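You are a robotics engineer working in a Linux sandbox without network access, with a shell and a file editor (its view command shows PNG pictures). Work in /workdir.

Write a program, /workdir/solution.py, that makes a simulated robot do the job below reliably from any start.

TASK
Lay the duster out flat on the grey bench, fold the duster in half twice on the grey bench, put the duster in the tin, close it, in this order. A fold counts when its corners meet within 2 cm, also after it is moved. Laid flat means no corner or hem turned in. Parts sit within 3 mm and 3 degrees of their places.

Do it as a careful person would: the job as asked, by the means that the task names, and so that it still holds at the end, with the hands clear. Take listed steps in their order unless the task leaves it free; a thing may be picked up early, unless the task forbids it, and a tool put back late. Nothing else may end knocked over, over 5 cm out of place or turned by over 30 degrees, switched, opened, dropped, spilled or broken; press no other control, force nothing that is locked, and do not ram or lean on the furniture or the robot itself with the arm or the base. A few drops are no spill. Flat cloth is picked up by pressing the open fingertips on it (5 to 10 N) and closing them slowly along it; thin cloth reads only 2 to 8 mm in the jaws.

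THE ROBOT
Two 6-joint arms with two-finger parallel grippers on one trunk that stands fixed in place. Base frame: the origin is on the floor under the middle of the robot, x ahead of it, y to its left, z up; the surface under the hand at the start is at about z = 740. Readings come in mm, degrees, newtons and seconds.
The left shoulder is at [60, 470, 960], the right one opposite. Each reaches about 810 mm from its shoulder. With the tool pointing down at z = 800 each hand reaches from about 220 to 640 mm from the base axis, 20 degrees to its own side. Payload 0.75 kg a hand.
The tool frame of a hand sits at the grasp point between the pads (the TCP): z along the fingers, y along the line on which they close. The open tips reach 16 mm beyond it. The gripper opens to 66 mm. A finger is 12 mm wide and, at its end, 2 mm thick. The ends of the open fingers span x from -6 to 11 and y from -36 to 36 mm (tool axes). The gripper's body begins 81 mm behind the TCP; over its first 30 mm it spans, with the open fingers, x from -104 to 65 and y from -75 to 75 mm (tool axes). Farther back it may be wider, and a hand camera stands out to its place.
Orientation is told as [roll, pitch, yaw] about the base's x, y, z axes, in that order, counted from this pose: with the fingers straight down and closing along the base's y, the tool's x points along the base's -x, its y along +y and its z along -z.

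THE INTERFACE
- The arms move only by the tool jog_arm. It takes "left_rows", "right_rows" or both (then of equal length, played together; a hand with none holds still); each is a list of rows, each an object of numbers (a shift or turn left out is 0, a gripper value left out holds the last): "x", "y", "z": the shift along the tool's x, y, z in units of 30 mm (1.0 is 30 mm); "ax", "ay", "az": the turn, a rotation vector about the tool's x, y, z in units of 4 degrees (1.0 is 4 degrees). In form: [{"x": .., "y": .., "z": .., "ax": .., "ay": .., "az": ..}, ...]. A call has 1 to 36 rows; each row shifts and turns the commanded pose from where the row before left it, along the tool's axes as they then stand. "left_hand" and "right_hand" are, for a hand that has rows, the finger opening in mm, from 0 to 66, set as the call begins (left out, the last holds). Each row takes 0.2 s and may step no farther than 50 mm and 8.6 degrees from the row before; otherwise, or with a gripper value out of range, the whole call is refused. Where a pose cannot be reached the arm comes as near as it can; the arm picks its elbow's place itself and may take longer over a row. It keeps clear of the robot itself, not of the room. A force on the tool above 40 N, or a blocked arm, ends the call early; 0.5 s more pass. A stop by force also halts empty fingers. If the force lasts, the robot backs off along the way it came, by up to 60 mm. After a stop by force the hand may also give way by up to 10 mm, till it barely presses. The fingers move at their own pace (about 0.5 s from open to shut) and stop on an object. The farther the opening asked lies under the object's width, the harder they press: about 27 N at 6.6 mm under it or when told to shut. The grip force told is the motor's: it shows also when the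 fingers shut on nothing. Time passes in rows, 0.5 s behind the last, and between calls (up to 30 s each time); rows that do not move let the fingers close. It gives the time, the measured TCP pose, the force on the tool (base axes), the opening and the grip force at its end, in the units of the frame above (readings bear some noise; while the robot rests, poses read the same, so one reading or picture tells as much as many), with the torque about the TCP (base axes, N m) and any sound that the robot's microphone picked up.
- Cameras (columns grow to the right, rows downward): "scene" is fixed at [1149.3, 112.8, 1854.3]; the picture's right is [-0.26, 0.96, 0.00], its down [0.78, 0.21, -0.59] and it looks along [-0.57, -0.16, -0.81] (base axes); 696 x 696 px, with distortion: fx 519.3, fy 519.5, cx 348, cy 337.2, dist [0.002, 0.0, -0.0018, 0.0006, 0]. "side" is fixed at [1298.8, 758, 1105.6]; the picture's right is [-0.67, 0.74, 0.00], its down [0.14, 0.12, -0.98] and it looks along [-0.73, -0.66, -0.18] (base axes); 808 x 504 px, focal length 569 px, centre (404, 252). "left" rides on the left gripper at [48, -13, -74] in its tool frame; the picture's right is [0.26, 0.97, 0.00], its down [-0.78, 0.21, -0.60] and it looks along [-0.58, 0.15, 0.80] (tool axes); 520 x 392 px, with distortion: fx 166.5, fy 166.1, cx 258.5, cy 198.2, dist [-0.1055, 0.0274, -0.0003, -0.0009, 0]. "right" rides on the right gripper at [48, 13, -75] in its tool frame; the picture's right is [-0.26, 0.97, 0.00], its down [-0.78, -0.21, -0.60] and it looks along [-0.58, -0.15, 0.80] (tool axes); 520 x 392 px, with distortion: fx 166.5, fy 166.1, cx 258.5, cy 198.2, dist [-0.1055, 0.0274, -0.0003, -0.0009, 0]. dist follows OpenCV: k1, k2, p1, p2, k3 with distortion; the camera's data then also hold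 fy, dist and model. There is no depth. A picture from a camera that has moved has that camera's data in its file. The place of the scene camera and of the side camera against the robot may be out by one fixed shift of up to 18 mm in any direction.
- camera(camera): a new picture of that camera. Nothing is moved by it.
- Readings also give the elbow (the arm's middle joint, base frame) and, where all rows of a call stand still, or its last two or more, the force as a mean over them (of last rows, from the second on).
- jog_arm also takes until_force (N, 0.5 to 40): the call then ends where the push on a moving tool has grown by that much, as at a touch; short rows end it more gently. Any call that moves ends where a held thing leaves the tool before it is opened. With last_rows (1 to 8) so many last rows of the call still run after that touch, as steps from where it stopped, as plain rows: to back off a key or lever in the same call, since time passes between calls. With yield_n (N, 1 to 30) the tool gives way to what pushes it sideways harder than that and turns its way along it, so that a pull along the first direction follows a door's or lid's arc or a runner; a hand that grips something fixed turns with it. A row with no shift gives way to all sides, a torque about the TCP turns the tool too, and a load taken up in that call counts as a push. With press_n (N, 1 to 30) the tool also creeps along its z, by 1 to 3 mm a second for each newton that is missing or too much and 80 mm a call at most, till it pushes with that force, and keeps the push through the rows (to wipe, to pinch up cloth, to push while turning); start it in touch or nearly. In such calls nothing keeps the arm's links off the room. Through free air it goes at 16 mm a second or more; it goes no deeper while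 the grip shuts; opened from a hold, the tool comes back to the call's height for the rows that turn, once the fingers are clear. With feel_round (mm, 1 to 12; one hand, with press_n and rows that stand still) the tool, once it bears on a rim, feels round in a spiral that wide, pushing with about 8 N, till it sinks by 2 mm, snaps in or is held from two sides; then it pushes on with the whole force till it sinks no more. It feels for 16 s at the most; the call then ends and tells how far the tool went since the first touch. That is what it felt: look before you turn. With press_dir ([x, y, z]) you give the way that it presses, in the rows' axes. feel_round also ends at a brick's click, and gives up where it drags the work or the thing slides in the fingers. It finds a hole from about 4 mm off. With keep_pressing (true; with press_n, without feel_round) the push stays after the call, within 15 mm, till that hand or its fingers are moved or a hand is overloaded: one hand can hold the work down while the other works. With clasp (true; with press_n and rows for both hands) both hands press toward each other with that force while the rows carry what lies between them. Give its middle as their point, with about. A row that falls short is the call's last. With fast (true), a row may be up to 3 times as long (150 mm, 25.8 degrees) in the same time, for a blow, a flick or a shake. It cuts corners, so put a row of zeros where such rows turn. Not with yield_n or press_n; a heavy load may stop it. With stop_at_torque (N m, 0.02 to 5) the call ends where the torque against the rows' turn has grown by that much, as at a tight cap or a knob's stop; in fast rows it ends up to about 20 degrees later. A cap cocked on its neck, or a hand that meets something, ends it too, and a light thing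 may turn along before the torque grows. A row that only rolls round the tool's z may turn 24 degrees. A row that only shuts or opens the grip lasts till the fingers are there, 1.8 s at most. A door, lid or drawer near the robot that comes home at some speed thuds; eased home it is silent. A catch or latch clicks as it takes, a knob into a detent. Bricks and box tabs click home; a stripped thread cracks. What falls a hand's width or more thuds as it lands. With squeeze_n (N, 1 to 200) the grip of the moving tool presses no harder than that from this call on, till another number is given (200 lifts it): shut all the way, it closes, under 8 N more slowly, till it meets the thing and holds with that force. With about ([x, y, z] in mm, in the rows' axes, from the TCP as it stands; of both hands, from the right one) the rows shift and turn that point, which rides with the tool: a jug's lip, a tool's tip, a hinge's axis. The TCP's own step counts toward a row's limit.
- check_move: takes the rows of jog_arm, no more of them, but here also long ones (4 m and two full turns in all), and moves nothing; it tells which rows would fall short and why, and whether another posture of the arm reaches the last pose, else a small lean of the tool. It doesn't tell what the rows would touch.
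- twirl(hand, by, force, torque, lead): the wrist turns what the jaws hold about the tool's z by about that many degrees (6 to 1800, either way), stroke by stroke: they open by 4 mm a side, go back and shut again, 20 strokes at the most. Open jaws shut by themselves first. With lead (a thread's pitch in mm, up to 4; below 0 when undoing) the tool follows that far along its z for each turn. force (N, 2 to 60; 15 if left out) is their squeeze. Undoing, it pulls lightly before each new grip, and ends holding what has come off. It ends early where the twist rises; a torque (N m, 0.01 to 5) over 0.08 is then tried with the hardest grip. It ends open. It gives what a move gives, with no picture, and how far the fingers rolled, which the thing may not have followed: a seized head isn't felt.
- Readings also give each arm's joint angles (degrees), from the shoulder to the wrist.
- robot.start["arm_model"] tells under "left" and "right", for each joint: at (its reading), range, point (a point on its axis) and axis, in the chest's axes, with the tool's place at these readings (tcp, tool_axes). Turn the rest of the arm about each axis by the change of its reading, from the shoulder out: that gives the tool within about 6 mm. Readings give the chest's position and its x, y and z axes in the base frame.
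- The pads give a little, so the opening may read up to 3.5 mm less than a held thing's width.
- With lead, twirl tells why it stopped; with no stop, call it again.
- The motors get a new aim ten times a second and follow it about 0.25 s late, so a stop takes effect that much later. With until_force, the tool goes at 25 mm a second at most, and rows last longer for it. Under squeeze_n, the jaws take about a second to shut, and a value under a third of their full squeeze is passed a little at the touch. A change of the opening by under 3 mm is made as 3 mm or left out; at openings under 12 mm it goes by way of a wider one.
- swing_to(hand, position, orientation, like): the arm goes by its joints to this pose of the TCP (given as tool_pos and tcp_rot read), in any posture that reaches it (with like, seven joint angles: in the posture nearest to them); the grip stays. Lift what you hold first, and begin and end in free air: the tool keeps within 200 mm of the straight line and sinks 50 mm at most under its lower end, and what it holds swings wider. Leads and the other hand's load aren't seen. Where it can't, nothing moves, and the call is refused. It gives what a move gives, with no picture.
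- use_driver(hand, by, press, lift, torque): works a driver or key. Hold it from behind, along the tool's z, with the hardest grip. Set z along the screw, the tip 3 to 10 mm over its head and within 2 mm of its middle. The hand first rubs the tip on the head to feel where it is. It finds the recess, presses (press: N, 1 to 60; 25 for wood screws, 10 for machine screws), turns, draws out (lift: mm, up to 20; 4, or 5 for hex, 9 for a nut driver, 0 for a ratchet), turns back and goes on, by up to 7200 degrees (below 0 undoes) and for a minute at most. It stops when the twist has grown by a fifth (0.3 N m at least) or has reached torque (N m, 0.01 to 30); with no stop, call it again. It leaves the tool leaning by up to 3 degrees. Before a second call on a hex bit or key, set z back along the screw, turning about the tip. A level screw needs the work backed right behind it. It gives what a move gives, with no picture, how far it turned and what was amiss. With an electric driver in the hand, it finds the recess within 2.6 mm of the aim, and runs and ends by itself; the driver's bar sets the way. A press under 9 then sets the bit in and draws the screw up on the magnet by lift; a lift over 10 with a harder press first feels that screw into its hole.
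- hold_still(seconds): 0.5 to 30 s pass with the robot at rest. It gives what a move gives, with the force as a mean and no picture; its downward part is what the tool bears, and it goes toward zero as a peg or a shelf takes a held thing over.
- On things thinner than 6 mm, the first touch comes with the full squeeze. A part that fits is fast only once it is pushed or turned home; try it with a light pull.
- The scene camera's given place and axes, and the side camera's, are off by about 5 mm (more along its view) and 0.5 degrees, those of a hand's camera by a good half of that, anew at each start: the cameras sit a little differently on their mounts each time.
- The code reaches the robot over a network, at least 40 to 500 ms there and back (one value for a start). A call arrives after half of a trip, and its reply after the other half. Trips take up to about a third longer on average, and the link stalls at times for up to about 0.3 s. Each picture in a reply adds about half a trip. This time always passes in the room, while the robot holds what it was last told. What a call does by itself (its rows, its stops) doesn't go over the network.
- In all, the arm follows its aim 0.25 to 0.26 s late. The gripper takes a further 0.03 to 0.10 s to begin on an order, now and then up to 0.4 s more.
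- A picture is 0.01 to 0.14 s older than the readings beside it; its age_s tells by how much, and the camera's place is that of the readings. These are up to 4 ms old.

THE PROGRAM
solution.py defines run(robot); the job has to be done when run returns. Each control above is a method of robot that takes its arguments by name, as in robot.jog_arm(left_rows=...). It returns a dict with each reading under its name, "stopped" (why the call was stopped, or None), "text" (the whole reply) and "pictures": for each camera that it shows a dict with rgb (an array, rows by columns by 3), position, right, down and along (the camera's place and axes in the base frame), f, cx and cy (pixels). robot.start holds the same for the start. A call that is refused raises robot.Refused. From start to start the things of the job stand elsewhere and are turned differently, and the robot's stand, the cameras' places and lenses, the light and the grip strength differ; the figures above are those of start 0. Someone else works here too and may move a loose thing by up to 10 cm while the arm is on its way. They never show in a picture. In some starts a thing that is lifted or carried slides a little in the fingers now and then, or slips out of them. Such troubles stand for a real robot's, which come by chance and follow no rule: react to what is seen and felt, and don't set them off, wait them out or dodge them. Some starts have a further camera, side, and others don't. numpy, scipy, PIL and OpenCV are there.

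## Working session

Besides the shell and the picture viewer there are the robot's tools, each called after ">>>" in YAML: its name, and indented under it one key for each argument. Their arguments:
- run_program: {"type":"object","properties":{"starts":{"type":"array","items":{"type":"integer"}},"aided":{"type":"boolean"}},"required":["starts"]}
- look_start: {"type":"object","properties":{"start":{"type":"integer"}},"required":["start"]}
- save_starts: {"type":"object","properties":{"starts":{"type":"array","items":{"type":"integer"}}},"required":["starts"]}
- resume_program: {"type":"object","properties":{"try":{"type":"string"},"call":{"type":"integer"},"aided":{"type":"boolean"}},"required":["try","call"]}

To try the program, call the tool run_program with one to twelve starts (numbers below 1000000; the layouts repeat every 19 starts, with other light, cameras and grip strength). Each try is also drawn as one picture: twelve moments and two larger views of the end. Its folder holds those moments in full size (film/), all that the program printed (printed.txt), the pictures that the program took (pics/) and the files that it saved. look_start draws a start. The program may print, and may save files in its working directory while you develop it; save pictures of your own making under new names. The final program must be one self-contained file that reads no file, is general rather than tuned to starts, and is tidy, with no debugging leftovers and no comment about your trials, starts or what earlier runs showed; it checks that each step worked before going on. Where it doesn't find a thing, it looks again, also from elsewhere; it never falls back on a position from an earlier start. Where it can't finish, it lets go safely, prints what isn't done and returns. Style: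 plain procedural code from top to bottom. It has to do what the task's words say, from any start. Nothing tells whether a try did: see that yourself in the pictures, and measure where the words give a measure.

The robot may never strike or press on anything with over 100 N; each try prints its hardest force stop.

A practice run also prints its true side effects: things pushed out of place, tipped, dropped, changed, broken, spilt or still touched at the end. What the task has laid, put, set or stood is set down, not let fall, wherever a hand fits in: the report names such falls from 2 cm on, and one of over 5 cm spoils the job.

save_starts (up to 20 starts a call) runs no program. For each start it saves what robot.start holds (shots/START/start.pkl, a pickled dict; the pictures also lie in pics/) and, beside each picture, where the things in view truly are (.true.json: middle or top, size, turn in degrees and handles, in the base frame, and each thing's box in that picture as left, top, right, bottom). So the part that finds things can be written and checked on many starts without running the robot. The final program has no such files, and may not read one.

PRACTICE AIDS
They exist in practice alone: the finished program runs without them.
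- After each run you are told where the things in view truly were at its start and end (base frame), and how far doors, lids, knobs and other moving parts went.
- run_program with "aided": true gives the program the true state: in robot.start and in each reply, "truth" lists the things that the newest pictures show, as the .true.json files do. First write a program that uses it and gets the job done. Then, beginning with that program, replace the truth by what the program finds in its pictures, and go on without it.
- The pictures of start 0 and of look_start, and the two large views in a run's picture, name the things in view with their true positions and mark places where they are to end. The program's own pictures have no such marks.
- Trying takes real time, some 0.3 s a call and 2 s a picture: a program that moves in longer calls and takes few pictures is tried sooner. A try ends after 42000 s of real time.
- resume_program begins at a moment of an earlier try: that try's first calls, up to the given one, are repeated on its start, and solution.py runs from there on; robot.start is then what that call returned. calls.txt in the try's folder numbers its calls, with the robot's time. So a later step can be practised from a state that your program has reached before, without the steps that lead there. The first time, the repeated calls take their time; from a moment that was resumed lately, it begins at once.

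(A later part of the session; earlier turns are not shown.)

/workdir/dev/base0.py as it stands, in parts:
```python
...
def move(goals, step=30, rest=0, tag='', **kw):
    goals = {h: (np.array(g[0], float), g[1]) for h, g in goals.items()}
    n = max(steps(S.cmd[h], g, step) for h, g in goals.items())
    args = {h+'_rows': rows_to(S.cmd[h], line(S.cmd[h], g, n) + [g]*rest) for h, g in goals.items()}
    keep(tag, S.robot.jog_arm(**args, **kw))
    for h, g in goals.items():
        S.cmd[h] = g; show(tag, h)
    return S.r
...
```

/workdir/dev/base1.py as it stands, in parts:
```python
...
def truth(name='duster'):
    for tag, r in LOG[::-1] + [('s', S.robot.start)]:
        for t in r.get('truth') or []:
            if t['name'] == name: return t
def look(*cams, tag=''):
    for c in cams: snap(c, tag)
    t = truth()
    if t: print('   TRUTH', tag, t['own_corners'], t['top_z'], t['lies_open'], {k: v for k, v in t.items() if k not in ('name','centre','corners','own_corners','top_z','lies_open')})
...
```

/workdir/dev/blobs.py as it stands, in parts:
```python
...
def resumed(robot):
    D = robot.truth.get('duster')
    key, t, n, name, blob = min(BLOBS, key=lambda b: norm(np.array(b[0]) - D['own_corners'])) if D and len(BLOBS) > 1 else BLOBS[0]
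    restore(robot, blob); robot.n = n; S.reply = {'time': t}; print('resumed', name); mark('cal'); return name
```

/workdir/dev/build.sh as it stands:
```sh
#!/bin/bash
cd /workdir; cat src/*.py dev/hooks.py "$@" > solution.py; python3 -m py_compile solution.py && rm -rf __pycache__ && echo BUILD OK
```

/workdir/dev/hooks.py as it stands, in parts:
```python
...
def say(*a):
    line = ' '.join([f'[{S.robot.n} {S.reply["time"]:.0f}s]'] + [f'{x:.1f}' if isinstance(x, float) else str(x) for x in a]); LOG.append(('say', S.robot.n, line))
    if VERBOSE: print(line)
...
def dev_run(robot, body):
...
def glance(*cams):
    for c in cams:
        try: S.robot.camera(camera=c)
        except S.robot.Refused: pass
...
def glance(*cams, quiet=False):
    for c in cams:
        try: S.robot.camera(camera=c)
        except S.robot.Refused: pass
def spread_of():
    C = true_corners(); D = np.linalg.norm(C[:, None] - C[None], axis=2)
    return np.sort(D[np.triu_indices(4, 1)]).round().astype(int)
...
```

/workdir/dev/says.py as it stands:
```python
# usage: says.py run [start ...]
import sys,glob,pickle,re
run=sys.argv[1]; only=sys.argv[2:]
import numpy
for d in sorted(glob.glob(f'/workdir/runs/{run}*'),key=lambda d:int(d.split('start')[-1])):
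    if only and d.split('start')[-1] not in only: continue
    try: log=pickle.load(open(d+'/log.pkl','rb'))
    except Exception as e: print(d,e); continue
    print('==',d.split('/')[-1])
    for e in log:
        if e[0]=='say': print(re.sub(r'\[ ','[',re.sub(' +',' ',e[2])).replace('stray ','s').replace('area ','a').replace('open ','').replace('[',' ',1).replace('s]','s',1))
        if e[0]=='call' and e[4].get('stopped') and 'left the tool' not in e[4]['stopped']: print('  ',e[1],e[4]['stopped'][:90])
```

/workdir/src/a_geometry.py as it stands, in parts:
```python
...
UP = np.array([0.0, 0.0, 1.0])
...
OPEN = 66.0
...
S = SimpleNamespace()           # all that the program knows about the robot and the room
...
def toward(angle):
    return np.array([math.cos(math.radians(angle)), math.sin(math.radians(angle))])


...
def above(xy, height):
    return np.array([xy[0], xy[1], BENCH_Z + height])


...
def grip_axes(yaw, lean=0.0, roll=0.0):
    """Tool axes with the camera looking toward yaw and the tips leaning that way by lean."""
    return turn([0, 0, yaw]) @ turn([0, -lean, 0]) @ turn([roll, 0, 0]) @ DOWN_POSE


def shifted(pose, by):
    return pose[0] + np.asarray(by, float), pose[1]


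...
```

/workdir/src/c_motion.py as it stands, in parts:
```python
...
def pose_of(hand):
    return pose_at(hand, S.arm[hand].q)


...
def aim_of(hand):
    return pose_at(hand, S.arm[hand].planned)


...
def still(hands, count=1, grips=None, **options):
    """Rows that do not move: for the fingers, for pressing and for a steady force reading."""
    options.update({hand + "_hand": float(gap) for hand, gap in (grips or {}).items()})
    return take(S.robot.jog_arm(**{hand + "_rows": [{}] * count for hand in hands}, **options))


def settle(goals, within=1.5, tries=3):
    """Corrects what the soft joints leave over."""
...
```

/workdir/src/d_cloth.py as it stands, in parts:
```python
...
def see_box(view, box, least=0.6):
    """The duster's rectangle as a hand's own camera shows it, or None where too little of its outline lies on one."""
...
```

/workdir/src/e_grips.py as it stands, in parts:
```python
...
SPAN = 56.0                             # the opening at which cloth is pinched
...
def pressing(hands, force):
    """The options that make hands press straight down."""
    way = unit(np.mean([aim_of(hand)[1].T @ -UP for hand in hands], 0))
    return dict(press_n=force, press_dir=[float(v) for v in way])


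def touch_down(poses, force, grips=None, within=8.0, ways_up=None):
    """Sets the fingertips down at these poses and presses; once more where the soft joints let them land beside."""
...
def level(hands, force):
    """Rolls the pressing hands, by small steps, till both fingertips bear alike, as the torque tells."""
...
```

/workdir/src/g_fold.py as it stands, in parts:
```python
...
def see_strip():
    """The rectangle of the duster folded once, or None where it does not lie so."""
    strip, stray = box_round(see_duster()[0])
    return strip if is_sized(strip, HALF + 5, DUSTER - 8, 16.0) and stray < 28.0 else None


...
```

View /workdir/runs/039_start30/film.png

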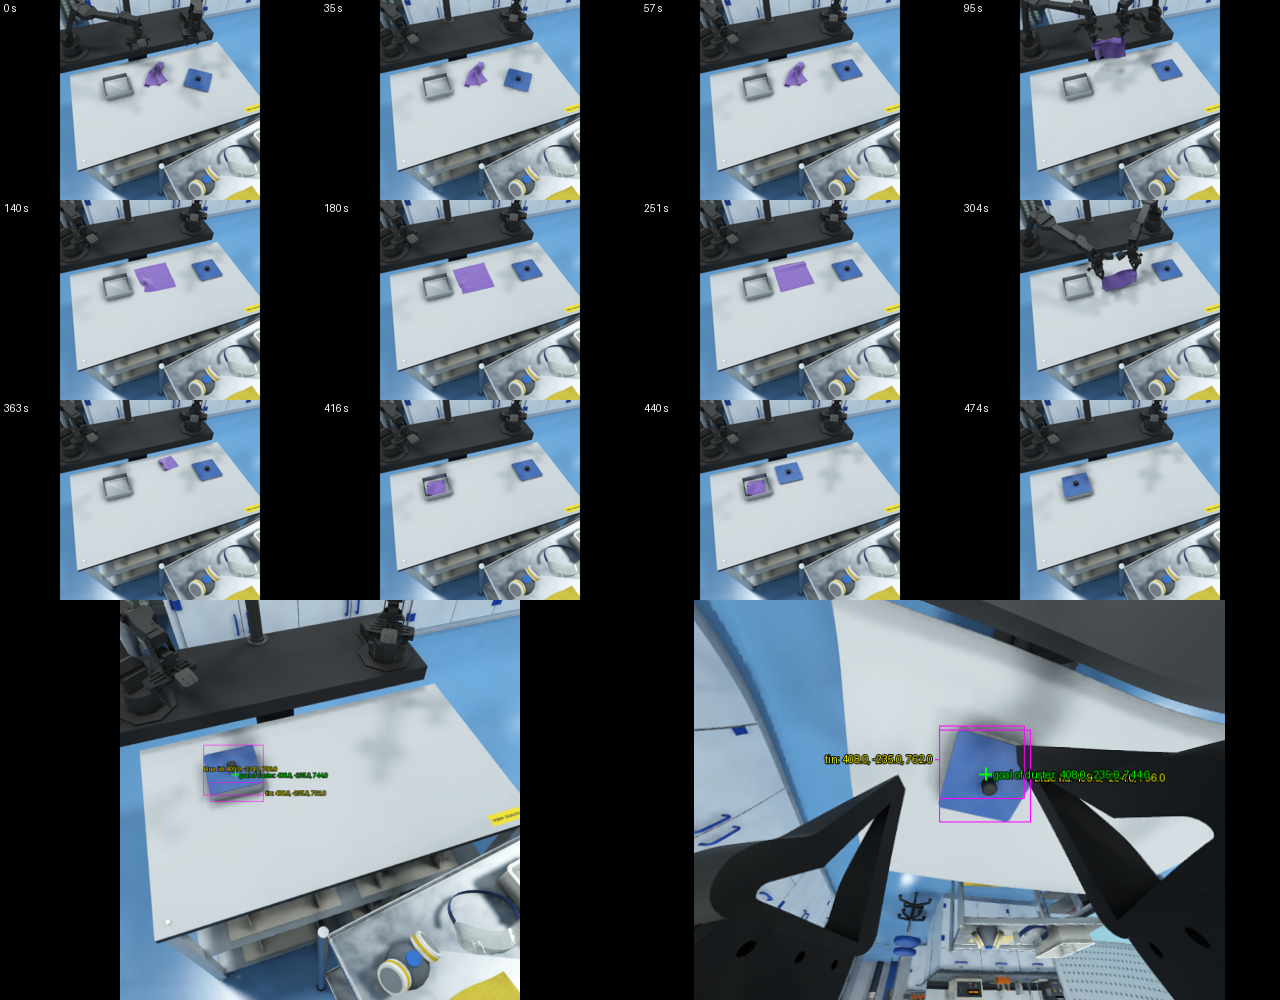

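```bash
cd /workdir; python3 dev/says.py 039 19 20 21 22 23 24 | cut -c1-150 | grep -v "^\[[0-9]* [0-9]*s\] \(taut\|closely\|length\)" | head -330
```

```text
== 039_start19
 21 23s calibrated 0.91/213 0.98/615 0.97/525
 36 46s lid moved True [-1. -4.3]
 37 46s SEE [225 130] s43 a0.41 | 0.34 [95 97 101 141 193 236] top 48
 37 46s pair 180.0 r c2/78 l c3/10
 57 77s taut 71.2
 58 77s length 194.0
 74 95s SEE [212 126] s21 a0.44 | 0.43 [65 79 214 219 222 248] top 39
 74 95s pair 0.0 l c1/7 r c2/12
 93 123s taut 181.8
 94 123s length 120.0
 110 143s SEE [228 230] s46 a0.80 | 0.78 [134 217 241 243 278 302] top 32
 110 143s smooth 306.5 302.3
 121 160s SEE [226 225] s46 a0.80 | 0.8 [150 226 245 247 299 310] top 35
 121 160s smooth 329.1 292.6
 138 184s SEE [236 241] s18 a0.98 | 0.96 [195 244 247 248 310 348] top 22
 138 184s smooth 330.8 345.7
 150 200s SEE [232 236] s11 a0.95 | 0.94 [200 237 247 248 324 334] top 21
 150 200s smooth 330.4 329.2
 162 216s SEE [238 238] s25 a0.98 | 0.94 [202 243 248 248 319 345] top 20
 162 216s pair 180.0 r c3/12 l c0/9
 178 238s taut 220.4
 179 238s length 186.0
 195 256s SEE [194 244] s23 a0.80 | 0.8 [176 208 215 247 298 300] top 33
 195 256s smooth 302.7 307.9
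 212 278s SEE [205 235] s17 a0.83 | 0.83 [207 211 217 240 295 321] top 28
 212 278s smooth 319.5 300.3
 224 296s SEE [231 240] s16 a0.96 | 0.98 [225 231 241 243 330 333] top 27
 224 296s smooth 327.2 337.3
 241 318s SEE [237 239] s20 a0.98 | 0.96 [234 235 240 241 330 341] top 27
 241 318s smooth 333.9 331.5
 253 335s SEE [235 241] s9 a0.99 | 0.99 [242 243 243 244 339 348] top 17
 276 366s SEE [119 244] s10 a0.51 | 0.54 [4 18 244 244 247 247] top 19
 294 389s gripped 0.0 [2 20 161 163 163 165]
 298 395s SEE [121 167] s17 a0.36 | 0.36 [2 20 161 163 163 165] top 20
 309 411s SEE [120 234] s18 a0.47 | 0.5 [2 20 216 217 217 218] top 26
 327 435s gripped 0.0 [2 16 155 156 156 157]
 331 441s SEE [126 163] s14 a0.35 | 0.35 [2 16 155 156 156 157] top 18
 342 460s SEE [129 210] s31 a0.41 | 0.45 [2 19 151 151 153 153] top 37
 348 466s SEE [129 211] s32 a0.41 | 0.45 [2 19 151 151 153 153] top 37
 348 466s pair 0.0 l c1/119 r c3/125
 366 495s taut 219.2
 367 495s length 156.0
 383 514s SEE [157 225] s31 a0.58 | 0.47 [63 87 146 186 206 225] top 39
 383 514s pair 180.0 r c2/50 l c1/18
 399 538s taut 170.2
 400 538s length 174.0
 416 558s SEE [210 242] s43 a0.82 | 0.82 [138 195 218 242 250 295] top 26
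 416 558s pair 0.0 l c1/13 r c0/5
 448 597s taut 123.8
 449 597s length 186.0
 465 623s SEE [199 221] s73 a0.61 | 0.61 [116 169 189 234 243 257] top 37
 465 623s pair 180.0 r c3/7 l c2/5
== 039_start20
 21 33s calibrated 0.99/184 1.00/632 0.99/441
 38 63s lid moved True [-3.2 -2.6]
 39 63s SEE [147 263] s76 a0.48 | 0.33 [49 121 134 165 179 281] top 56
 39 63s pair 180.0 r c2/7 l c0/9
 66 109s taut 310.5
 67 109s length 118.0
 83 135s SEE [125 316] s64 a0.49 | 0.47 [135 155 187 188 199 338] top 22
 83 135s pair 0.0 l c1/87 r c2/5
 112 185s taut 276.6
 113 185s length 104.0
 129 213s SEE [114 314] s59 a0.42 | 0.42 [43 155 162 196 230 345] top 16
 129 213s pair 180.0 r c2/6 l c1/7
 144 240s pinch [0.0, 1.7]
 164 273s taut 222.6
 165 273s length 136.0
 181 301s SEE [98 294] s64 a0.40 | 0.47 [108 138 140 195 242 327] top 33
 181 301s pair 0.0 l c0/14 r c1/4
 210 352s taut 248.3
 211 352s length 122.0
 227 381s SEE [177 249] s64 a0.59 | 0.58 [117 159 183 212 219 325] top 33
 227 381s pair 180.0 r c2/3 l c3/10
 245 415s taut 212.7
 246 415s length 178.0
 262 442s SEE [199 240] s31 a0.80 | 0.81 [161 211 234 240 283 317] top 28
 262 442s smooth 298.6 327.7
 279 473s SEE [224 241] s16 a0.94 | 0.92 [220 228 242 244 326 335] top 20
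 279 473s smooth 339.1 325.5
 297 504s SEE [238 240] s8 a1.00 | 0.99 [236 242 245 246 342 343] top 11
 325 554s SEE [120 242] s4 a0.50 | 0.52 [2 4 246 246 249 249] top 7
 341 584s SEE [125 218] s15 a0.46 | 0.48 [3 7 237 240 240 243] top 32
 352 604s SEE [120 244] s5 a0.51 | 0.53 [2 5 244 246 246 248] top 8
 367 633s SEE [122 219] s11 a0.46 | 0.48 [2 6 236 238 240 242] top 23
== 039_start21
 21 23s calibrated 0.99/149 1.00/612 1.00/373
 37 46s lid moved True [4.3 -1. ]
 38 46s SEE [240 146] s65 a0.47 | 0.43 [113 115 118 158 187 264] top 43
 38 46s pair 180.0 r c3/7 l c0/4
 59 75s taut 210.2
 60 75s length 176.0
 76 95s SEE [177 239] s20 a0.70 | 0.73 [181 185 222 244 290 301] top 33
 76 95s smooth 317.3 282.9
 87 112s SEE [220 239] s31 a0.83 | 0.83 [194 215 242 244 313 318] top 22
 87 112s smooth 325.1 313.4
 98 127s SEE [215 241] s17 a0.89 | 0.9 [206 230 238 247 322 329] top 19
 98 127s smooth 326.1 321.9
 115 150s SEE [216 241] s16 a0.89 | 0.91 [209 227 243 243 325 327] top 18
 115 150s smooth 334.2 321.7
 127 167s SEE [217 242] s15 a0.91 | 0.94 [210 235 241 246 326 332] top 16
 127 167s smooth 332.0 326.9
 145 190s SEE [217 240] s15 a0.90 | 0.92 [210 227 243 243 325 327] top 18
 145 190s smooth 334.3 321.1
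 157 207s SEE [221 240] s19 a0.93 | 0.95 [209 240 246 247 325 340] top 19
 157 207s smooth 330.3 337.4
 175 230s SEE [221 241] s18 a0.93 | 0.93 [207 235 247 248 325 337] top 18
 175 230s pair 0.0 l c1/3 r c2/6
 197 261s taut 218.3
 198 261s length 178.0
 214 281s SEE [220 241] s22 a0.88 | 0.88 [214 227 233 246 316 334] top 25
 214 281s smooth 333.6 306.8
 225 296s SEE [239 240] s14 a0.97 | 0.98 [217 244 245 248 334 340] top 20
 225 296s smooth 338.0 325.9
 237 313s SEE [244 243] s5 a1.02 | 1.0 [242 244 246 248 347 347] top 6
 264 349s SEE [127 243] s9 a0.54 | 0.51 [11 12 245 246 247 248] top 21
 282 374s gripped 2.5 [3 4 164 165 166 167]
 283 374s uneven [4.8 -3. ] [160.6 161.4]
 293 390s SEE [122 125] s6 a0.26 | 0.28 [2 3 5 5 8 10] top 11
 293 390s packet [125.7 129.4] 0.94
 308 411s taken 2.5 [2 4 6 7 9 11]
 321 433s SEE [121 124] s3 a0.26 | 0.28 [1 3 4 4 5 6] top 19
 321 433s packet [124.6 125.9] 0.96
 340 475s lid moved True [78.8 341.9]
 355 496s lid moved True [2.4 -0.4]
 367 508s tin again [-0. 0.7 -0. ] 40
 372 515s low [0.4 -0.4 4.6]
 373 517s down [1.2 -0.3 -1.4] 29.0
 376 520s free [0. 0. 34. 0. 0.] [-1.2 -1.5 -2.6 -2.3] [-1.1 -0.4 -0.9 -1.6]
== 039_start22
 21 23s calibrated 1.00/212 0.99/677 0.99/540
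 36 47s lid moved True [-1.6 0. ]
 37 47s SEE [251 124] s54 a0.43 | 0.43 [113 115 118 158 187 264] top 43
 37 47s pair 180.0 r c2/12 l c0/10
 58 76s taut 272.1
 59 76s length 126.0
 75 97s SEE [91 263] s40 a0.29 | 0.36 [46 113 142 144 167 280] top 33
 75 97s pair 0.0 l c0/11 r c1/10
 103 133s taut 199.9
 104 133s length 202.0
 120 153s SEE [215 164] s49 a0.53 | 0.58 [111 160 196 228 237 246] top 34
 120 153s pair 180.0 r c2/60 l c3/9
 140 183s taut 143.5
 141 183s length 156.0
 157 203s SEE [230 229] s24 a0.88 | 0.89 [186 227 232 241 299 325] top 21
 157 203s smooth 320.9 306.1
 175 228s SEE [237 240] s36 a0.95 | 0.96 [204 238 243 244 312 344] top 21
 175 228s smooth 338.1 307.1
 192 252s SEE [230 230] s14 a0.93 | 0.94 [236 237 238 242 326 348] top 9
 192 252s smooth 324.7 349.3
 209 276s SEE [236 238] s6 a0.98 | 1.0 [241 242 243 245 340 346] top 6
 236 313s SEE [122 244] s11 a0.52 | 0.52 [5 5 241 242 246 247] top 19
 254 338s SEE [118 234] s9 a0.48 | 0.5 [4 13 232 235 245 248] top 25
 266 354s SEE [118 243] s6 a0.49 | 0.52 [4 11 235 238 246 249] top 13
 294 393s SEE [121 230] s20 a0.46 | 0.49 [17 21 225 229 246 249] top 30
 305 409s SEE [118 244] s5 a0.50 | 0.54 [10 20 226 230 246 250] top 15
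 326 440s pinch [0.0]
 337 451s SEE [122 235] s21 a0.47 | 0.5 [17 19 231 241 248 257] top 31
 337 451s pair 180.0 r c1/10 l c0/9
 353 476s taut 214.3
 354 476s length 190.0
 370 501s SEE [150 255] s58 a0.50 | 0.48 [35 189 221 223 231 258] top 36
 370 501s pair 180.0 r c2/12 l c3/11
 393 534s taut 208.3
 394 534s length 114.0
 410 560s SEE [146 272] s64 a0.50 | 0.51 [47 163 180 214 246 270] top 30
 410 560s pair 180.0 r c2/14 l c3/13
 440 599s taut 277.6
 441 599s length 94.0
 457 619s SEE [139 305] s110 a0.42 | 0.46 [110 119 195 202 227 306] top 29
 457 619s pair 0.0 l c1/10 r c2/13
== 039_start23
 21 22s calibrated 0.99/245 0.98/651 0.99/463
 36 45s lid moved True [-2.9 -4.1]
 37 45s SEE [231 124] s53 a0.41 | 0.35 [99 114 121 155 201 250] top 51
 37 45s pair 180.0 r c2/6 l c3/6
 57 72s pinch [2.1, 0.0]
 78 98s taut 145.5
 79 98s length 160.0
 95 118s SEE [250 121] s69 a0.36 | 0.41 [103 120 150 169 191 288] top 41
 95 118s pair 0.0 l c1/5 r c2/11
 113 144s pinch [0.0, 0.0]
 131 172s taut 153.8
 132 172s length 132.0
 148 192s SEE [230 225] s101 a0.58 | 0.55 [113 140 164 227 239 243] top 34
 148 192s pair 180.0 r c3/5 l c0/5
 163 215s taut 204.5
 164 215s length 166.0
 180 234s SEE [219 210] s29 a0.76 | 0.78 [141 204 219 222 224 319] top 26
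 180 234s smooth 308.7 278.1
 191 249s SEE [238 239] s56 a0.88 | 0.88 [149 226 237 239 246 347] top 21
 191 249s smooth 342.2 294.9
 203 266s SEE [231 234] s35 a0.87 | 0.87 [154 208 232 242 254 323] top 20
 203 266s smooth 312.1 310.0
 221 290s SEE [237 239] s50 a0.93 | 0.95 [176 205 240 245 246 349] top 13
 221 290s smooth 340.9 299.4
 232 306s SEE [230 232] s35 a0.90 | 0.9 [165 203 232 242 261 323] top 14
 232 306s smooth 313.7 308.0
 250 330s SEE [238 239] s51 a0.94 | 0.95 [179 202 246 247 248 352] top 15
 250 330s pair 180.0 r c3/9 l c0/12
 273 361s taut 230.9
 274 361s length 174.0
 290 378s SEE [218 238] s55 a0.78 | 0.81 [149 227 241 243 281 326] top 25
 290 378s smooth 288.8 330.0
 300 393s SEE [226 224] s53 a0.75 | 0.78 [154 231 234 243 297 307] top 23
 300 393s smooth 311.3 306.5
 318 417s SEE [235 241] s65 a0.87 | 0.88 [175 247 247 247 301 344] top 26
 318 417s smooth 293.7 343.0
 336 440s SEE [224 225] s52 a0.77 | 0.79 [161 231 238 246 301 314] top 23
 336 440s smooth 300.3 313.0
 348 457s SEE [234 240] s53 a0.88 | 0.89 [188 242 246 247 309 342] top 24
 348 457s smooth 298.5 340.2
 360 474s SEE [203 232] s16 a0.81 | 0.81 [202 233 235 236 315 325] top 19
 360 474s smooth 321.1 320.3
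 378 497s SEE [223 235] s8 a0.92 | 0.92 [235 239 239 239 332 341] top 19
 378 497s smooth 331.4 333.2
 396 520s SEE [224 236] s12 a0.93 | 0.96 [236 236 241 245 330 348] top 16
 396 520s pair 180.0 r c3/7 l c0/13
 418 551s taut 227.4
 419 551s length 166.0
 435 569s SEE [212 236] s10 a0.88 | 0.88 [212 219 244 245 318 334] top 21
 435 569s smooth 323.6 307.8
 452 591s SEE [220 234] s14 a0.91 | 0.93 [225 227 245 246 322 346] top 20
 452 591s smooth 336.2 309.7
 470 613s SEE [240 242] s3 a1.01 | 1.0 [246 247 247 247 349 349] top 5
== 039_start24
 21 23s calibrated 0.99/232 1.00/521 1.00/454
 37 46s lid moved True [3.2 -1.5]
 38 46s SEE [104 264] s64 a0.38 | 0.31 [64 104 139 177 178 281] top 52
 38 46s pair 180.0 r c2/6 l c0/4
 54 66s pinch [0.0, 0.0]
 72 87s pinch [2.1, 0.0]
 76 93s SEE [93 250] s54 a0.35 | 0.32 [73 94 139 153 177 270] top 43
 76 93s pair 0.0 l c0/72 r c2/48
 92 113s pinch [2.1, 0.0]
 104 127s pinch [0.0]
 108 133s SEE [78 260] s35 a0.27 | 0.29 [76 87 136 155 169 256] top 41
 108 133s pair 180.0 r c2/7 l c0/4
 129 160s pinch [0.0, 1.5]
 140 173s pinch [0.0]
 144 180s SEE [73 268] s32 a0.28 | 0.3 [74 101 150 155 170 272] top 37
 144 180s drag left [436.6 157.3 740. ]
 160 213s SEE [242 115] s66 a0.33 | 0.38 [14 103 104 116 129 200] top 35
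 160 213s pair 0.0 l c2/26 r c3/57
 177 238s taut 90.0
 178 238s length 76.0
 194 258s SEE [108 230] s44 a0.32 | 0.31 [18 74 88 180 181 234] top 38
 194 258s pair 180.0 r c0/5 l c2/19
 210 278s pinch [2.1, 0.0]
 231 304s taut 265.2
 232 304s length 100.0
 248 326s SEE [108 244] s60 a0.32 | 0.36 [62 133 146 168 208 282] top 28
 248 326s pair 180.0 r c0/57 l c2/8
 269 355s taut 294.2
 270 355s length 106.0
 286 375s SEE [113 317] s95 a0.37 | 0.42 [3 206 209 218 220 342] top 24
 286 375s pair 0.0 l c1/6 r c0/11
 300 396s taut 155.9
 301 396s length 152.0
 317 418s SEE [100 265] s54 a0.34 | 0.38 [8 132 139 177 184 275] top 40
 317 418s pair 0.0 l c2/6 r c0/24
 324 426s SEE [100 264] s53 a0.34 | 0.38 [8 132 139 177 184 275] top 40
 324 426s pair 0.0 l c2/7 r c0/24
 350 461s taut 180.7
 351 461s length 124.0
 367 482s SEE [192 221] s101 a0.54 | 0.54 [129 133 158 167 234 287] top 32
 367 482s pair 180.0 r c1/6 l c2/4
 391 516s taut 183.2
 392 516s length 146.0
 408 536s SEE [201 226] s57 a0.71 | 0.73 [159 188 207 247 253 302] top 31
 408 536s smooth 251.5 299.2
 420 554s SEE [215 207] s28 a0.74 | 0.75 [191 201 235 239 288 321] top 21
 420 554s smooth 329.2 278.9
 438 579s SEE [238 241] s4 a0.99 | 1.0 [243 244 245 246 345 346] top 8
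 464 612s SEE [119 242] s6 a0.50 | 0.54 [3 3 242 245 245 248] top 7
 481 635s gripped 2.9 [2 2 156 157 158 159]
 482 635s uneven [-2.9 -6.7] [160.3 153.6]
```

```bash
cd /workdir; cat dev/resume.py; cat dev/strip.py; sed -n 232,242p runs/039_start22/calls.txt | cut -c1-150; python3 - <<'E'
import pickle
for r in ('039_start22','039_start28','039_start19','039_start26'):
    log=pickle.load(open(f'/workdir/runs/{r}/log.pkl','rb'))
    t={e[1]:e[4].get('time') for e in log if e[0]=='call'}
    print(r,[(e[1],e[2],t.get(e[1])) for e in log if e[0]=='mark' and e[2] in('flat','strip','ridge')])
E
```

```text
# usage: resume.py run:call ... > dev/blobs.py
exec(open('/workdir/dev/lib.py').read())
import base64, zlib
print('BLOBS = [')
for a in sys.argv[1:]:
    run, n = a.split(':'); n = int(n); log = load_run(run)
    m = [e for e in log if e[0] == 'mark' and e[1] == n][-1]; t = ([0] + [e[4]['time'] for e in log if e[0] == 'call' and e[1] <= n and 'time' in e[4]])[-1]
    key = m[4]['duster']['own_corners'] if m[4] and 'duster' in m[4] else None
    print(f' ({key}, {t}, {n}, {a!r}, {base64.b64encode(zlib.compress(pickle.dumps(m[3]))).decode()!r}),')
print(']')
print('''def resumed(robot):
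    D = robot.truth.get('duster')
    key, t, n, name, blob = min(BLOBS, key=lambda b: norm(np.array(b[0]) - D['own_corners'])) if D and len(BLOBS) > 1 else BLOBS[0]
    restore(robot, blob); robot.n = n; S.reply = {'time': t}; print('resumed', name); mark('cal'); return name''')
# usage: strip.py cols run first last  -> all pictures taken, cropped round the duster
exec(open('/workdir/dev/lib.py').read())
cols=int(sys.argv[1]); L=[]; W=1400//cols
for spec in sys.argv[2:]:
    run,a,b=spec.split(':')[:3]; only=spec.split(':')[3:]; log=load_run(run); use([e for e in log if e[0]=='mark'][0])
    for e in log:
        if e[0]=='call' and e[2]=='camera' and int(a)<=e[1]<=int(b) and (not only or e[3]['camera'] in only):
            c,p=pic(e); rgb=p['rgb']; m=is_purple(cv2.blur(rgb,(3,3)).astype(np.float32)/180); m=cv2.morphologyEx(m.astype(np.uint8),cv2.MORPH_OPEN,np.ones((3,3)))
            n,lab,stt,cen=cv2.connectedComponentsWithStats(m)
            if c in HANDS or n<2: crop=rgb[40:,30:-30]
            else:
                k=1+stt[1:,4].argmax(); x,y=stt[k,0]+stt[k,2]//2,stt[k,1]+stt[k,3]//2; r=int(max(55,stt[k,2]*0.62,stt[k,3]*0.8)); crop=rgb[max(0,y-r*3//4):y+r*3//4,max(0,x-r):x+r]
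            L.append(label(cv2.resize(crop,(W,W*3//4),interpolation=cv2.INTER_CUBIC),f'{run[-7:]} {e[1]} {c}'))
sheet(L,cols)
232 305.1 s camera
233 306.9 s jog_arm
234 309.6 s jog_arm
235 312.9 s jog_arm
236 313.0 s camera
237 316.5 s jog_arm
238 316.6 s camera
239 318.8 s jog_arm
240 319.6 s jog_arm
241 320.4 s jog_arm
242 321.6 s jog_arm
039_start22 [(209, 'flat', None), (236, 'strip', None), (238, 'ridge', None), (268, 'ridge', None), (279, 'ridge', None), (307, 'ridge', None), (317, 'ridge', None)]
039_start28 [(269, 'flat', None), (301, 'strip', None), (303, 'ridge', None), (332, 'ridge', None), (361, 'ridge', None)]
039_start19 [(253, 'flat', None), (276, 'strip', None), (278, 'ridge', None), (311, 'ridge', None)]
039_start26 [(344, 'flat', None), (366, 'strip', None), (368, 'ridge', None), (378, 'ridge', None), (406, 'ridge', None), (439, 'ridge', None)]
```

```bash
cd /workdir; python3 dev/resume.py 039_start22:236 039_start28:301 039_start19:276 > dev/blobs.py; cat > dev/x1.py <<'E'
VERBOSE = True
LIMIT = 1e9
def shot(tag):
    glance('left', 'side'); say(tag, pose_of('left')[0] - [0, 0, 740], 'gap', S.arm['left'].gap, spread_of(), 'top', S.robot.truth['duster']['top_z'] - 740)
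def body(robot):
    resumed(robot); hand = 'left'
    strip = see_strip()
    move({hand: (above(strip[:2] - 30 * toward(strip[2]), 120.0), grip_axes(strip[2]))}, 40.0, {hand: OPEN})
    strip = see_box(look(hand), strip); say('box', strip)
    inward = toward(strip[2])
    pose = above(strip[:2] + (-strip[3] / 2 + INSET) * inward, 0.0), grip_axes(strip[2])
    touch_down({hand: pose}, 9.0, {hand: SPAN}, 6.0, {hand: np.r_[0.3 * inward, 1.0]})
    level([hand], 9.0); shot('landed')
    still([hand], 2, {hand: 30.0}, **pressing([hand], 9.0)); shot('half')
    still([hand], 2, {hand: 7.0}, **pressing([hand], 9.0)); shot('closed')
    move({hand: [shifted(aim_of(hand), 0.3 * UP), shifted(aim_of(hand), 0.6 * UP), shifted(pose, 16 * UP)]}, 6.0, {hand: 0.0}); shot('shut')
    path = [shifted(pose, np.r_[advance * inward, height]) for advance, height in ((-12, 42), (-30, 52), (-40, 26), (22, 18))]
    move({hand: path[:2]}, 10.0); shot('up')
    move({hand: path[2]}, 10.0); shot('drawn')
    still([hand], 2, {hand: 36.0}); shot('open')
    move({hand: path[-1]}, 12.0); settle({hand: path[-1]}); shot('slid')
    still([hand], 3, {hand: 0.0}); shot('grip')
INSET = 1.0
def run(robot): dev_run(robot, body)
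E
dev/build.sh dev/blobs.py dev/x1.py
```

```text
BUILD OK
```

>>> resume_program:
  try: "039_start22"
  call: 236
  aided: true

```text
start 22: the program ran to its end; ended at 343 s after 38 calls; force stops 0; side effects: lens cloth is still touched; picture: runs/040_start22/film.png
truly, at the start (base frame, mm): duster middle [409.0, 22.0, 753.0], its own corners [[375.0, 162.0, 746.0], [395.0, 51.0, 741.0], [488.0, -77.0, 741.0], [512.0, 35.0, 742.0]], 43% lying open; grey bench top [530.0, 60.0, 740.0], turned -90.0 degrees; box top [430.0, -221.0, 744.0], turned 4.0 degrees; tin middle [430.0, -221.0, 762.0], turned 4.0 degrees; blue lid middle [444.0, 279.0, 757.0], turned 154.0 degrees
truly, at the end (base frame, mm): duster middle [378.0, 42.0, 747.0], its own corners [[375.0, 170.0, 742.0], [429.0, -64.0, 741.0], [431.0, -65.0, 742.0], [376.0, 159.0, 742.0]], 39% lying open; grey bench top [530.0, 60.0, 740.0], turned -90.0 degrees; box top [430.0, -221.0, 744.0], turned 4.0 degrees; tin middle [430.0, -221.0, 762.0], turned 4.0 degrees; blue lid middle [440.0, 432.0, 757.0], turned -179.0 degrees
resumed 039_start22:236
[237 313s] SEE [122 244] stray 11 area 0.52 | open 0.52 [  5   5 241 242 246 247] top 19
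[239 317s] box [399.7  41.4   2.4 120.9 240.4]
[247 324s] landed [343.1  37.   -0.4] gap 56.2 [  4   5 242 242 247 247] top 12.0
[250 326s] half [343.7  35.6  -0.2] gap 29.6 [  5   6 238 239 244 245] top 16.0
[253 328s] closed [344.   34.1  -0.5] gap 6.6 [  6   7 236 237 242 243] top 20.0
[256 330s] shut [340.4  39.5   0.5] gap 1.6 [  5   7 241 242 246 247] top 21.0
[259 333s] up [311.3  37.1  53.8] gap 1.4 [  5   6 223 223 228 228] top 71.0
[262 334s] drawn [300.4  34.9  30.2] gap 1.6 [  5   6 224 225 230 230] top 49.0
[265 336s] open [300.   35.2  29.7] gap 35.6 [  5   5 225 227 230 232] top 42.0
[271 341s] slid [362.2  40.6  15.4] gap 35.6 [  5  11 235 239 244 248] top 37.0
[274 342s] grip [363.   42.   15.8] gap 1.8 [  2  11 229 231 240 242] top 39.0
wall 169
```

```bash
cd /workdir; ls runs/040_start22/pics | tail -30; python3 dev/strip.py 4 040_start22:237:280
```

```text
287_side.json
287_side.png
289_left.json
289_left.png
290_side.json
290_side.png
293_left.json
293_left.png
294_side.json
294_side.png
296_left.json
296_left.png
297_side.json
297_side.png
299_left.json
299_left.png
300_side.json
300_side.png
302_left.json
302_left.png
303_side.json
303_side.png
308_left.json
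308_left.png
309_side.json
309_side.png
311_left.json
311_left.png
312_side.json
312_side.png
```

View /workdir/pics/m.png

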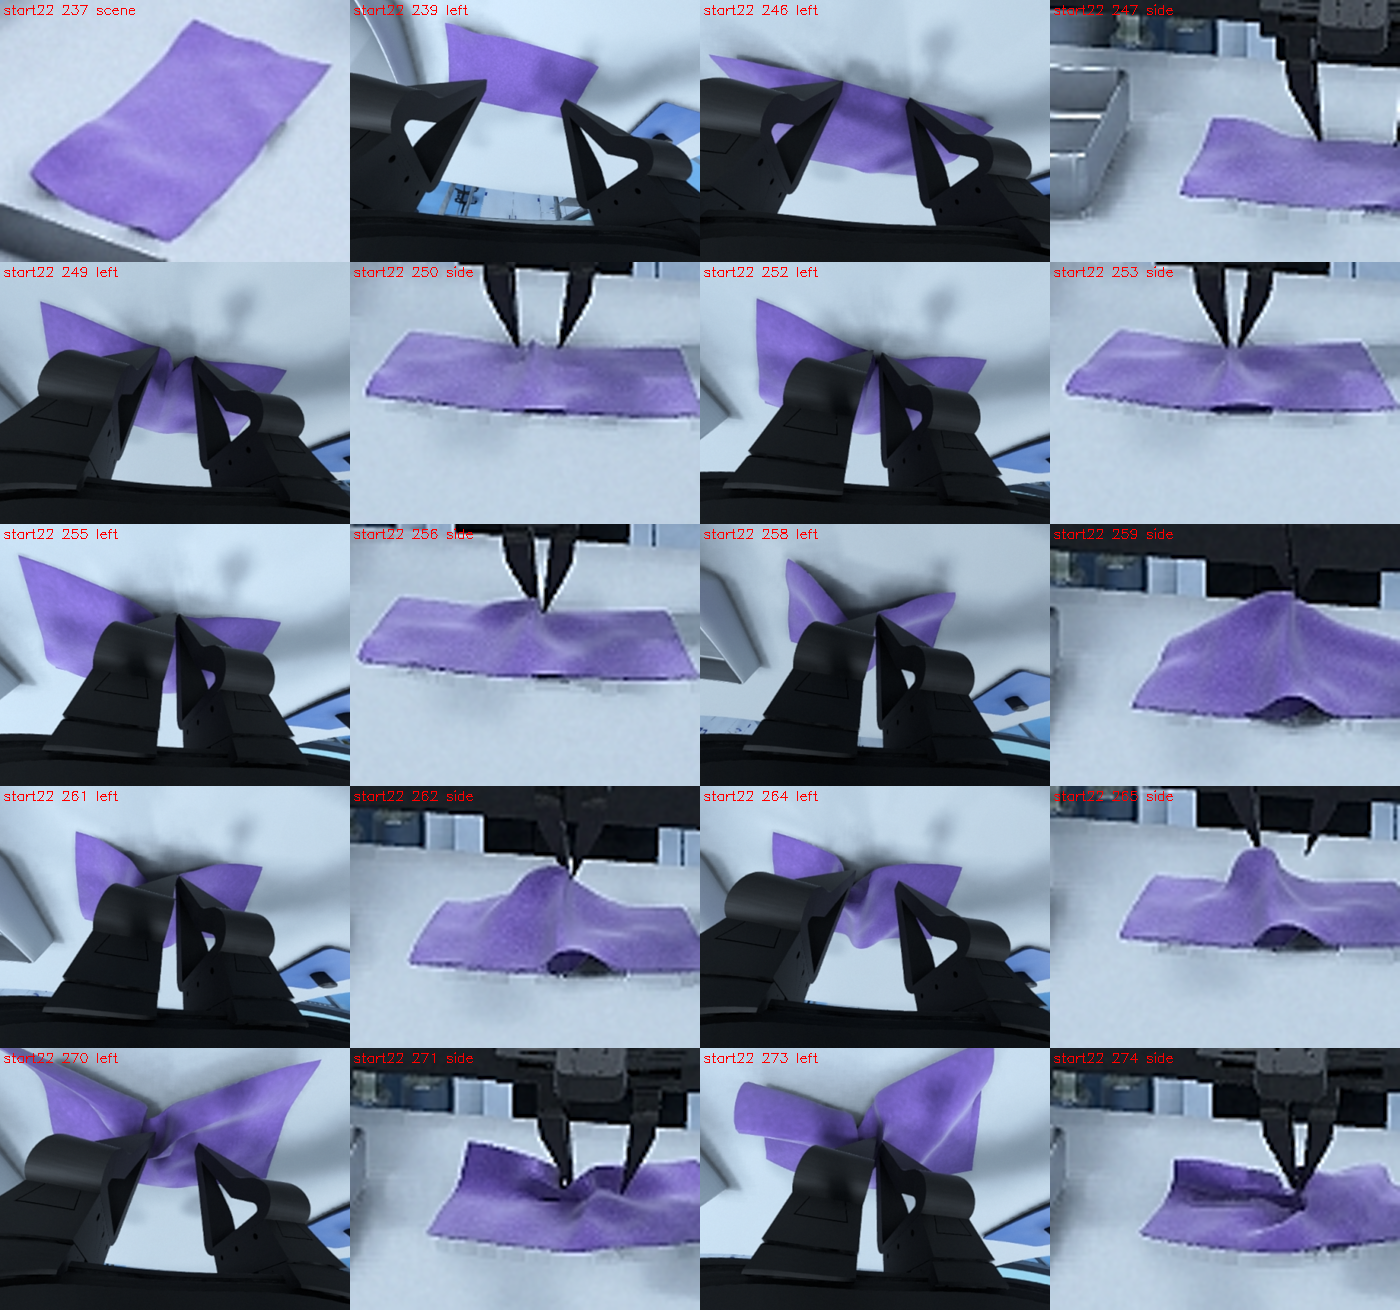

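```bash
cd /workdir; sed -i 's/^INSET = .*/INSET = 8.0/' dev/x1.py; dev/build.sh dev/blobs.py dev/x1.py
```

```text
BUILD OK
```

>>> resume_program:
  try: "039_start22"
  call: 236
  aided: true

```text
start 22: the program ran to its end; ended at 343 s after 37 calls; force stops 0; side effects: lens cloth is still touched; picture: runs/041_start22/film.png
truly, at the start (base frame, mm): duster middle [409.0, 22.0, 753.0], its own corners [[375.0, 162.0, 746.0], [395.0, 51.0, 741.0], [488.0, -77.0, 741.0], [512.0, 35.0, 742.0]], 43% lying open; grey bench top [530.0, 60.0, 740.0], turned -90.0 degrees; box top [430.0, -221.0, 744.0], turned 4.0 degrees; tin middle [430.0, -221.0, 762.0], turned 4.0 degrees; blue lid middle [444.0, 279.0, 757.0], turned 154.0 degrees
truly, at the end (base frame, mm): duster middle [357.0, 45.0, 746.0], its own corners [[396.0, 153.0, 742.0], [432.0, -42.0, 741.0], [431.0, -31.0, 741.0], [398.0, 142.0, 742.0]], 42% lying open; grey bench top [530.0, 60.0, 740.0], turned -90.0 degrees; box top [430.0, -221.0, 744.0], turned 4.0 degrees; tin middle [430.0, -221.0, 762.0], turned 4.0 degrees; blue lid middle [440.0, 432.0, 757.0], turned -179.0 degrees
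resumed 039_start22:236
[237 313s] SEE [122 244] stray 11 area 0.52 | open 0.52 [  5   5 241 242 246 247] top 19
[239 317s] box [399.8  41.4   2.4 120.9 240.3]
[247 325s] landed [347.4  37.3  -0.3] gap 56.2 [  4   5 241 242 246 247] top 11.0
[250 327s] half [348.1  36.8  -0.3] gap 30.0 [  6  12 231 234 243 246] top 28.0
[253 329s] closed [348.2  36.5  -0.1] gap 11.6 [  7  18 223 228 241 246] top 34.0
[256 331s] shut [345.8  40.1   2.5] gap 1.6 [  6  14 223 227 237 241] top 25.0
[259 334s] up [318.6  37.5  53.1] gap 1.6 [  7  15 182 186 196 200] top 72.0
[262 335s] drawn [308.9  35.5  30.7] gap 1.6 [  6   9 188 192 197 201] top 49.0
[265 337s] open [307.8  37.2  28.3] gap 35.6 [  5   9 188 192 197 201] top 41.0
[270 341s] slid [369.8  40.4  16.9] gap 35.6 [  5   8 189 193 197 201] top 41.0
[273 343s] grip [370.   41.4  17. ] gap 1.8 [ 11  11 176 187 187 198] top 39.0
wall 156
```

```bash
cd /workdir; python3 dev/strip.py 4 041_start22:244:280
```

```text
(no output)
```

View /workdir/pics/m.png

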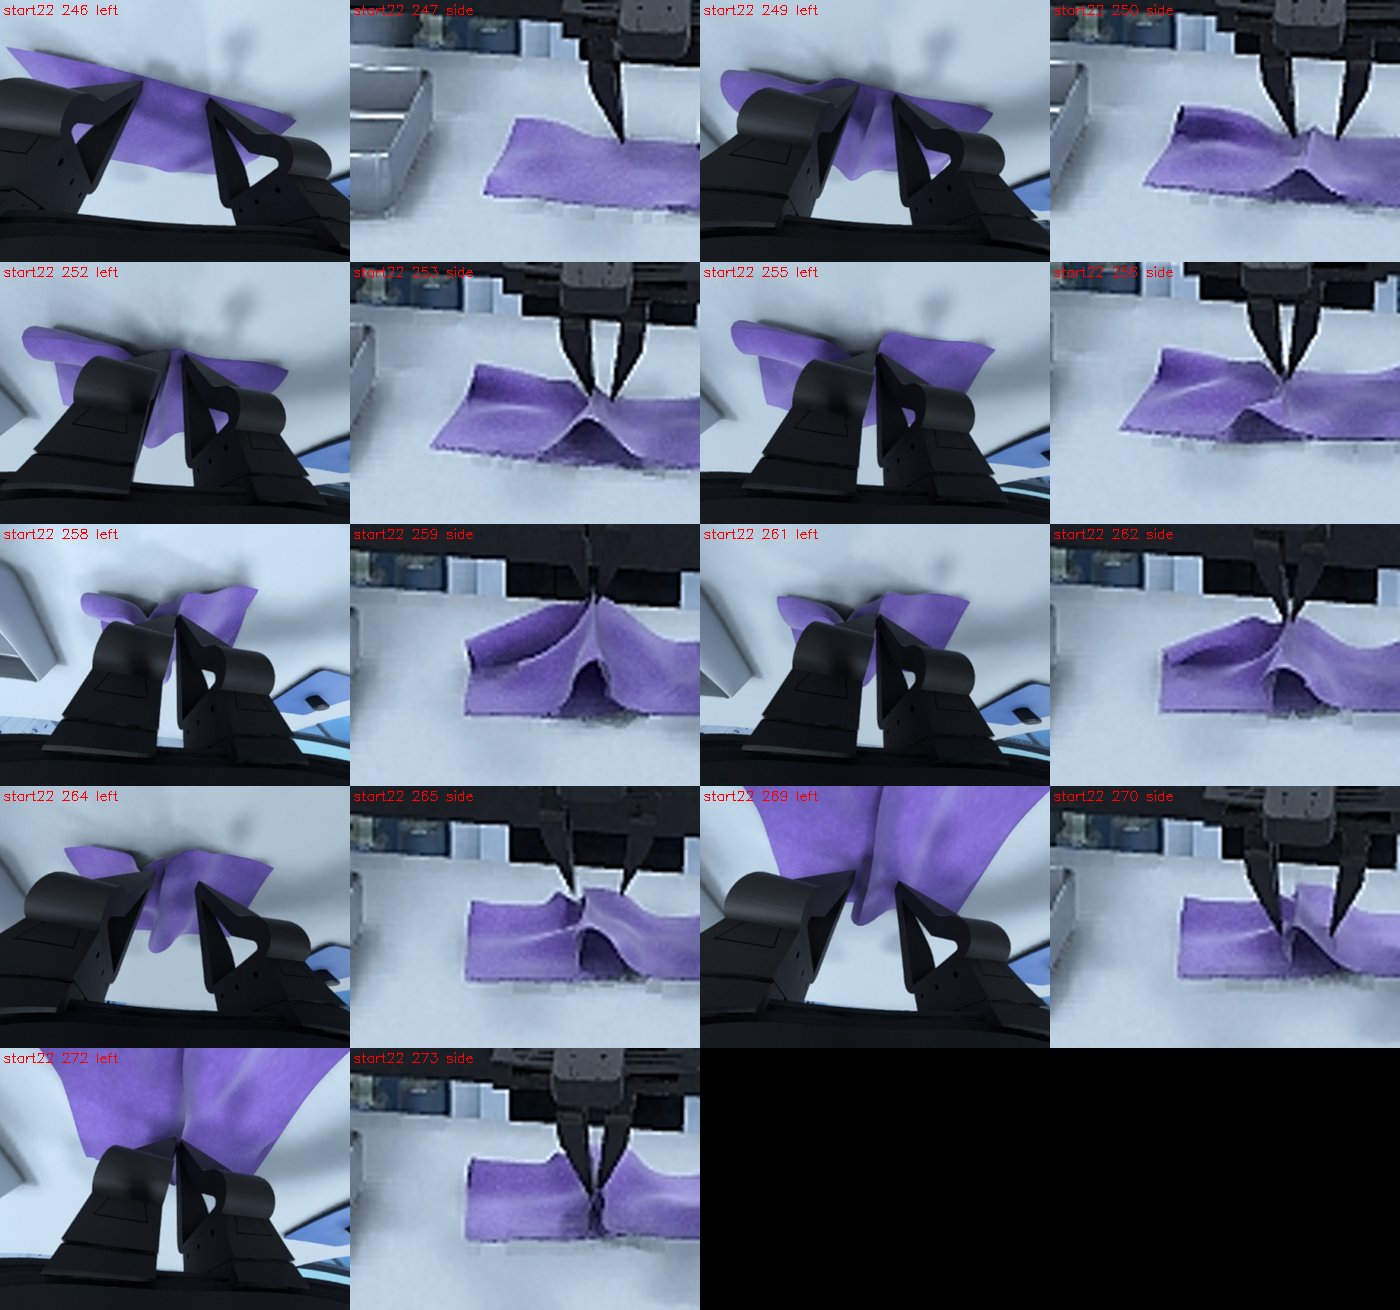

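```bash
cd /workdir; cat > dev/x1.py <<'E'
VERBOSE = True
LIMIT = 1e9
def shot(tag):
    glance('left', 'side'); say(tag, pose_of('left')[0] - [0, 0, 740], 'gap', S.arm['left'].gap, 'grip', S.reply['left_grip_force'], 'F', S.arm['left'].force, spread_of(), 'top', S.robot.truth['duster']['top_z'] - 740)
def body(robot):
    resumed(robot); hand = 'left'
    strip = see_strip()
    move({hand: (above(strip[:2] - 30 * toward(strip[2]), 120.0), grip_axes(strip[2]))}, 40.0, {hand: OPEN})
    strip = see_box(look(hand), strip); say('box', strip)
    inward = toward(strip[2])
    pose = above(strip[:2] + (-strip[3] / 2 + INSET) * inward, 0.0), grip_axes(strip[2])
    touch_down({hand: pose}, 9.0, {hand: SPAN}, 6.0, {hand: np.r_[0.3 * inward, 1.0]})
    level([hand], 9.0); shot('landed')
    still([hand], 2, {hand: 7.0}, **pressing([hand], 9.0)); shot('closed')
    still([hand], 2, {hand: 3.0}, **pressing([hand], 9.0)); shot('shut')
    move({hand: [shifted(pose, 16 * UP)]}, 6.0); shot('lift')
    path = [shifted(pose, np.r_[advance * inward, height]) for advance, height in ((-12, 42), (-30, 52), (-40, 26), (22, 18))]
    move({hand: path[:2]}, 10.0); shot('up')
    move({hand: path[2]}, 10.0); shot('drawn')
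    still([hand], 2, {hand: 0.0}); shot('hard')
INSET = 2.0
def run(robot): dev_run(robot, body)
E
dev/build.sh dev/blobs.py dev/x1.py
```

```text
BUILD OK
```

>>> resume_program:
  try: "039_start22"
  call: 236
  aided: true

```text
start 22: the program ran to its end; ended at 343 s after 34 calls; force stops 0; side effects: lens cloth is still touched; picture: runs/042_start22/film.png
truly, at the start (base frame, mm): duster middle [409.0, 22.0, 753.0], its own corners [[375.0, 162.0, 746.0], [395.0, 51.0, 741.0], [488.0, -77.0, 741.0], [512.0, 35.0, 742.0]], 43% lying open; grey bench top [530.0, 60.0, 740.0], turned -90.0 degrees; box top [430.0, -221.0, 744.0], turned 4.0 degrees; tin middle [430.0, -221.0, 762.0], turned 4.0 degrees; blue lid middle [444.0, 279.0, 757.0], turned 154.0 degrees
truly, at the end (base frame, mm): duster middle [358.0, 40.0, 751.0], its own corners [[423.0, 133.0, 743.0], [404.0, -49.0, 741.0], [383.0, -42.0, 742.0], [424.0, 121.0, 743.0]], 38% lying open; grey bench top [530.0, 60.0, 740.0], turned -90.0 degrees; box top [430.0, -221.0, 744.0], turned 4.0 degrees; tin middle [430.0, -221.0, 762.0], turned 4.0 degrees; blue lid middle [440.0, 432.0, 757.0], turned -179.0 degrees
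resumed 039_start22:236
[237 313s] SEE [122 244] stray 11 area 0.52 | open 0.52 [  5   5 241 242 246 247] top 19
[239 317s] box [399.7  41.4   2.4 120.9 240.3]
[252 331s] landed [344.   33.1  -0.4] gap 55.6 grip 0.0 F [0.5 1.4 9.4] [  3   5 242 243 247 248] top 11.0
[255 333s] closed [344.   33.7  -0.4] gap 6.8 grip 0.0 F [-1.2  0.6  2. ] [ 13  18 221 229 233 241] top 34.0
[258 335s] shut [345.2  31.9  -0.4] gap 2.6 grip 1.8 F [-2.2  3.9  5.8] [ 12  17 219 225 229 236] top 35.0
[261 336s] lift [343.5  34.2   3. ] gap 2.6 grip 1.9 F [ 3.1 -4.1 -2.9] [ 12  18 218 225 228 236] top 36.0
[264 339s] up [315.2  38.8  53.5] gap 2.6 grip 1.2 F [ 3.7 -5.6 -1.6] [ 11  21 170 177 180 187] top 75.0
[267 341s] drawn [300.5  37.1  29. ] gap 2.4 grip 1.7 F [0.3 2.3 0.8] [ 12  22 167 171 178 183] top 52.0
[270 342s] hard [300.4  37.2  28.3] gap 1.8 grip 33.1 F [-1.   2.3  1. ] [ 12  22 168 171 180 183] top 53.0
wall 173
```

```bash
cd /workdir; python3 dev/strip.py 4 042_start22:244:280
```

```text
(no output)
```

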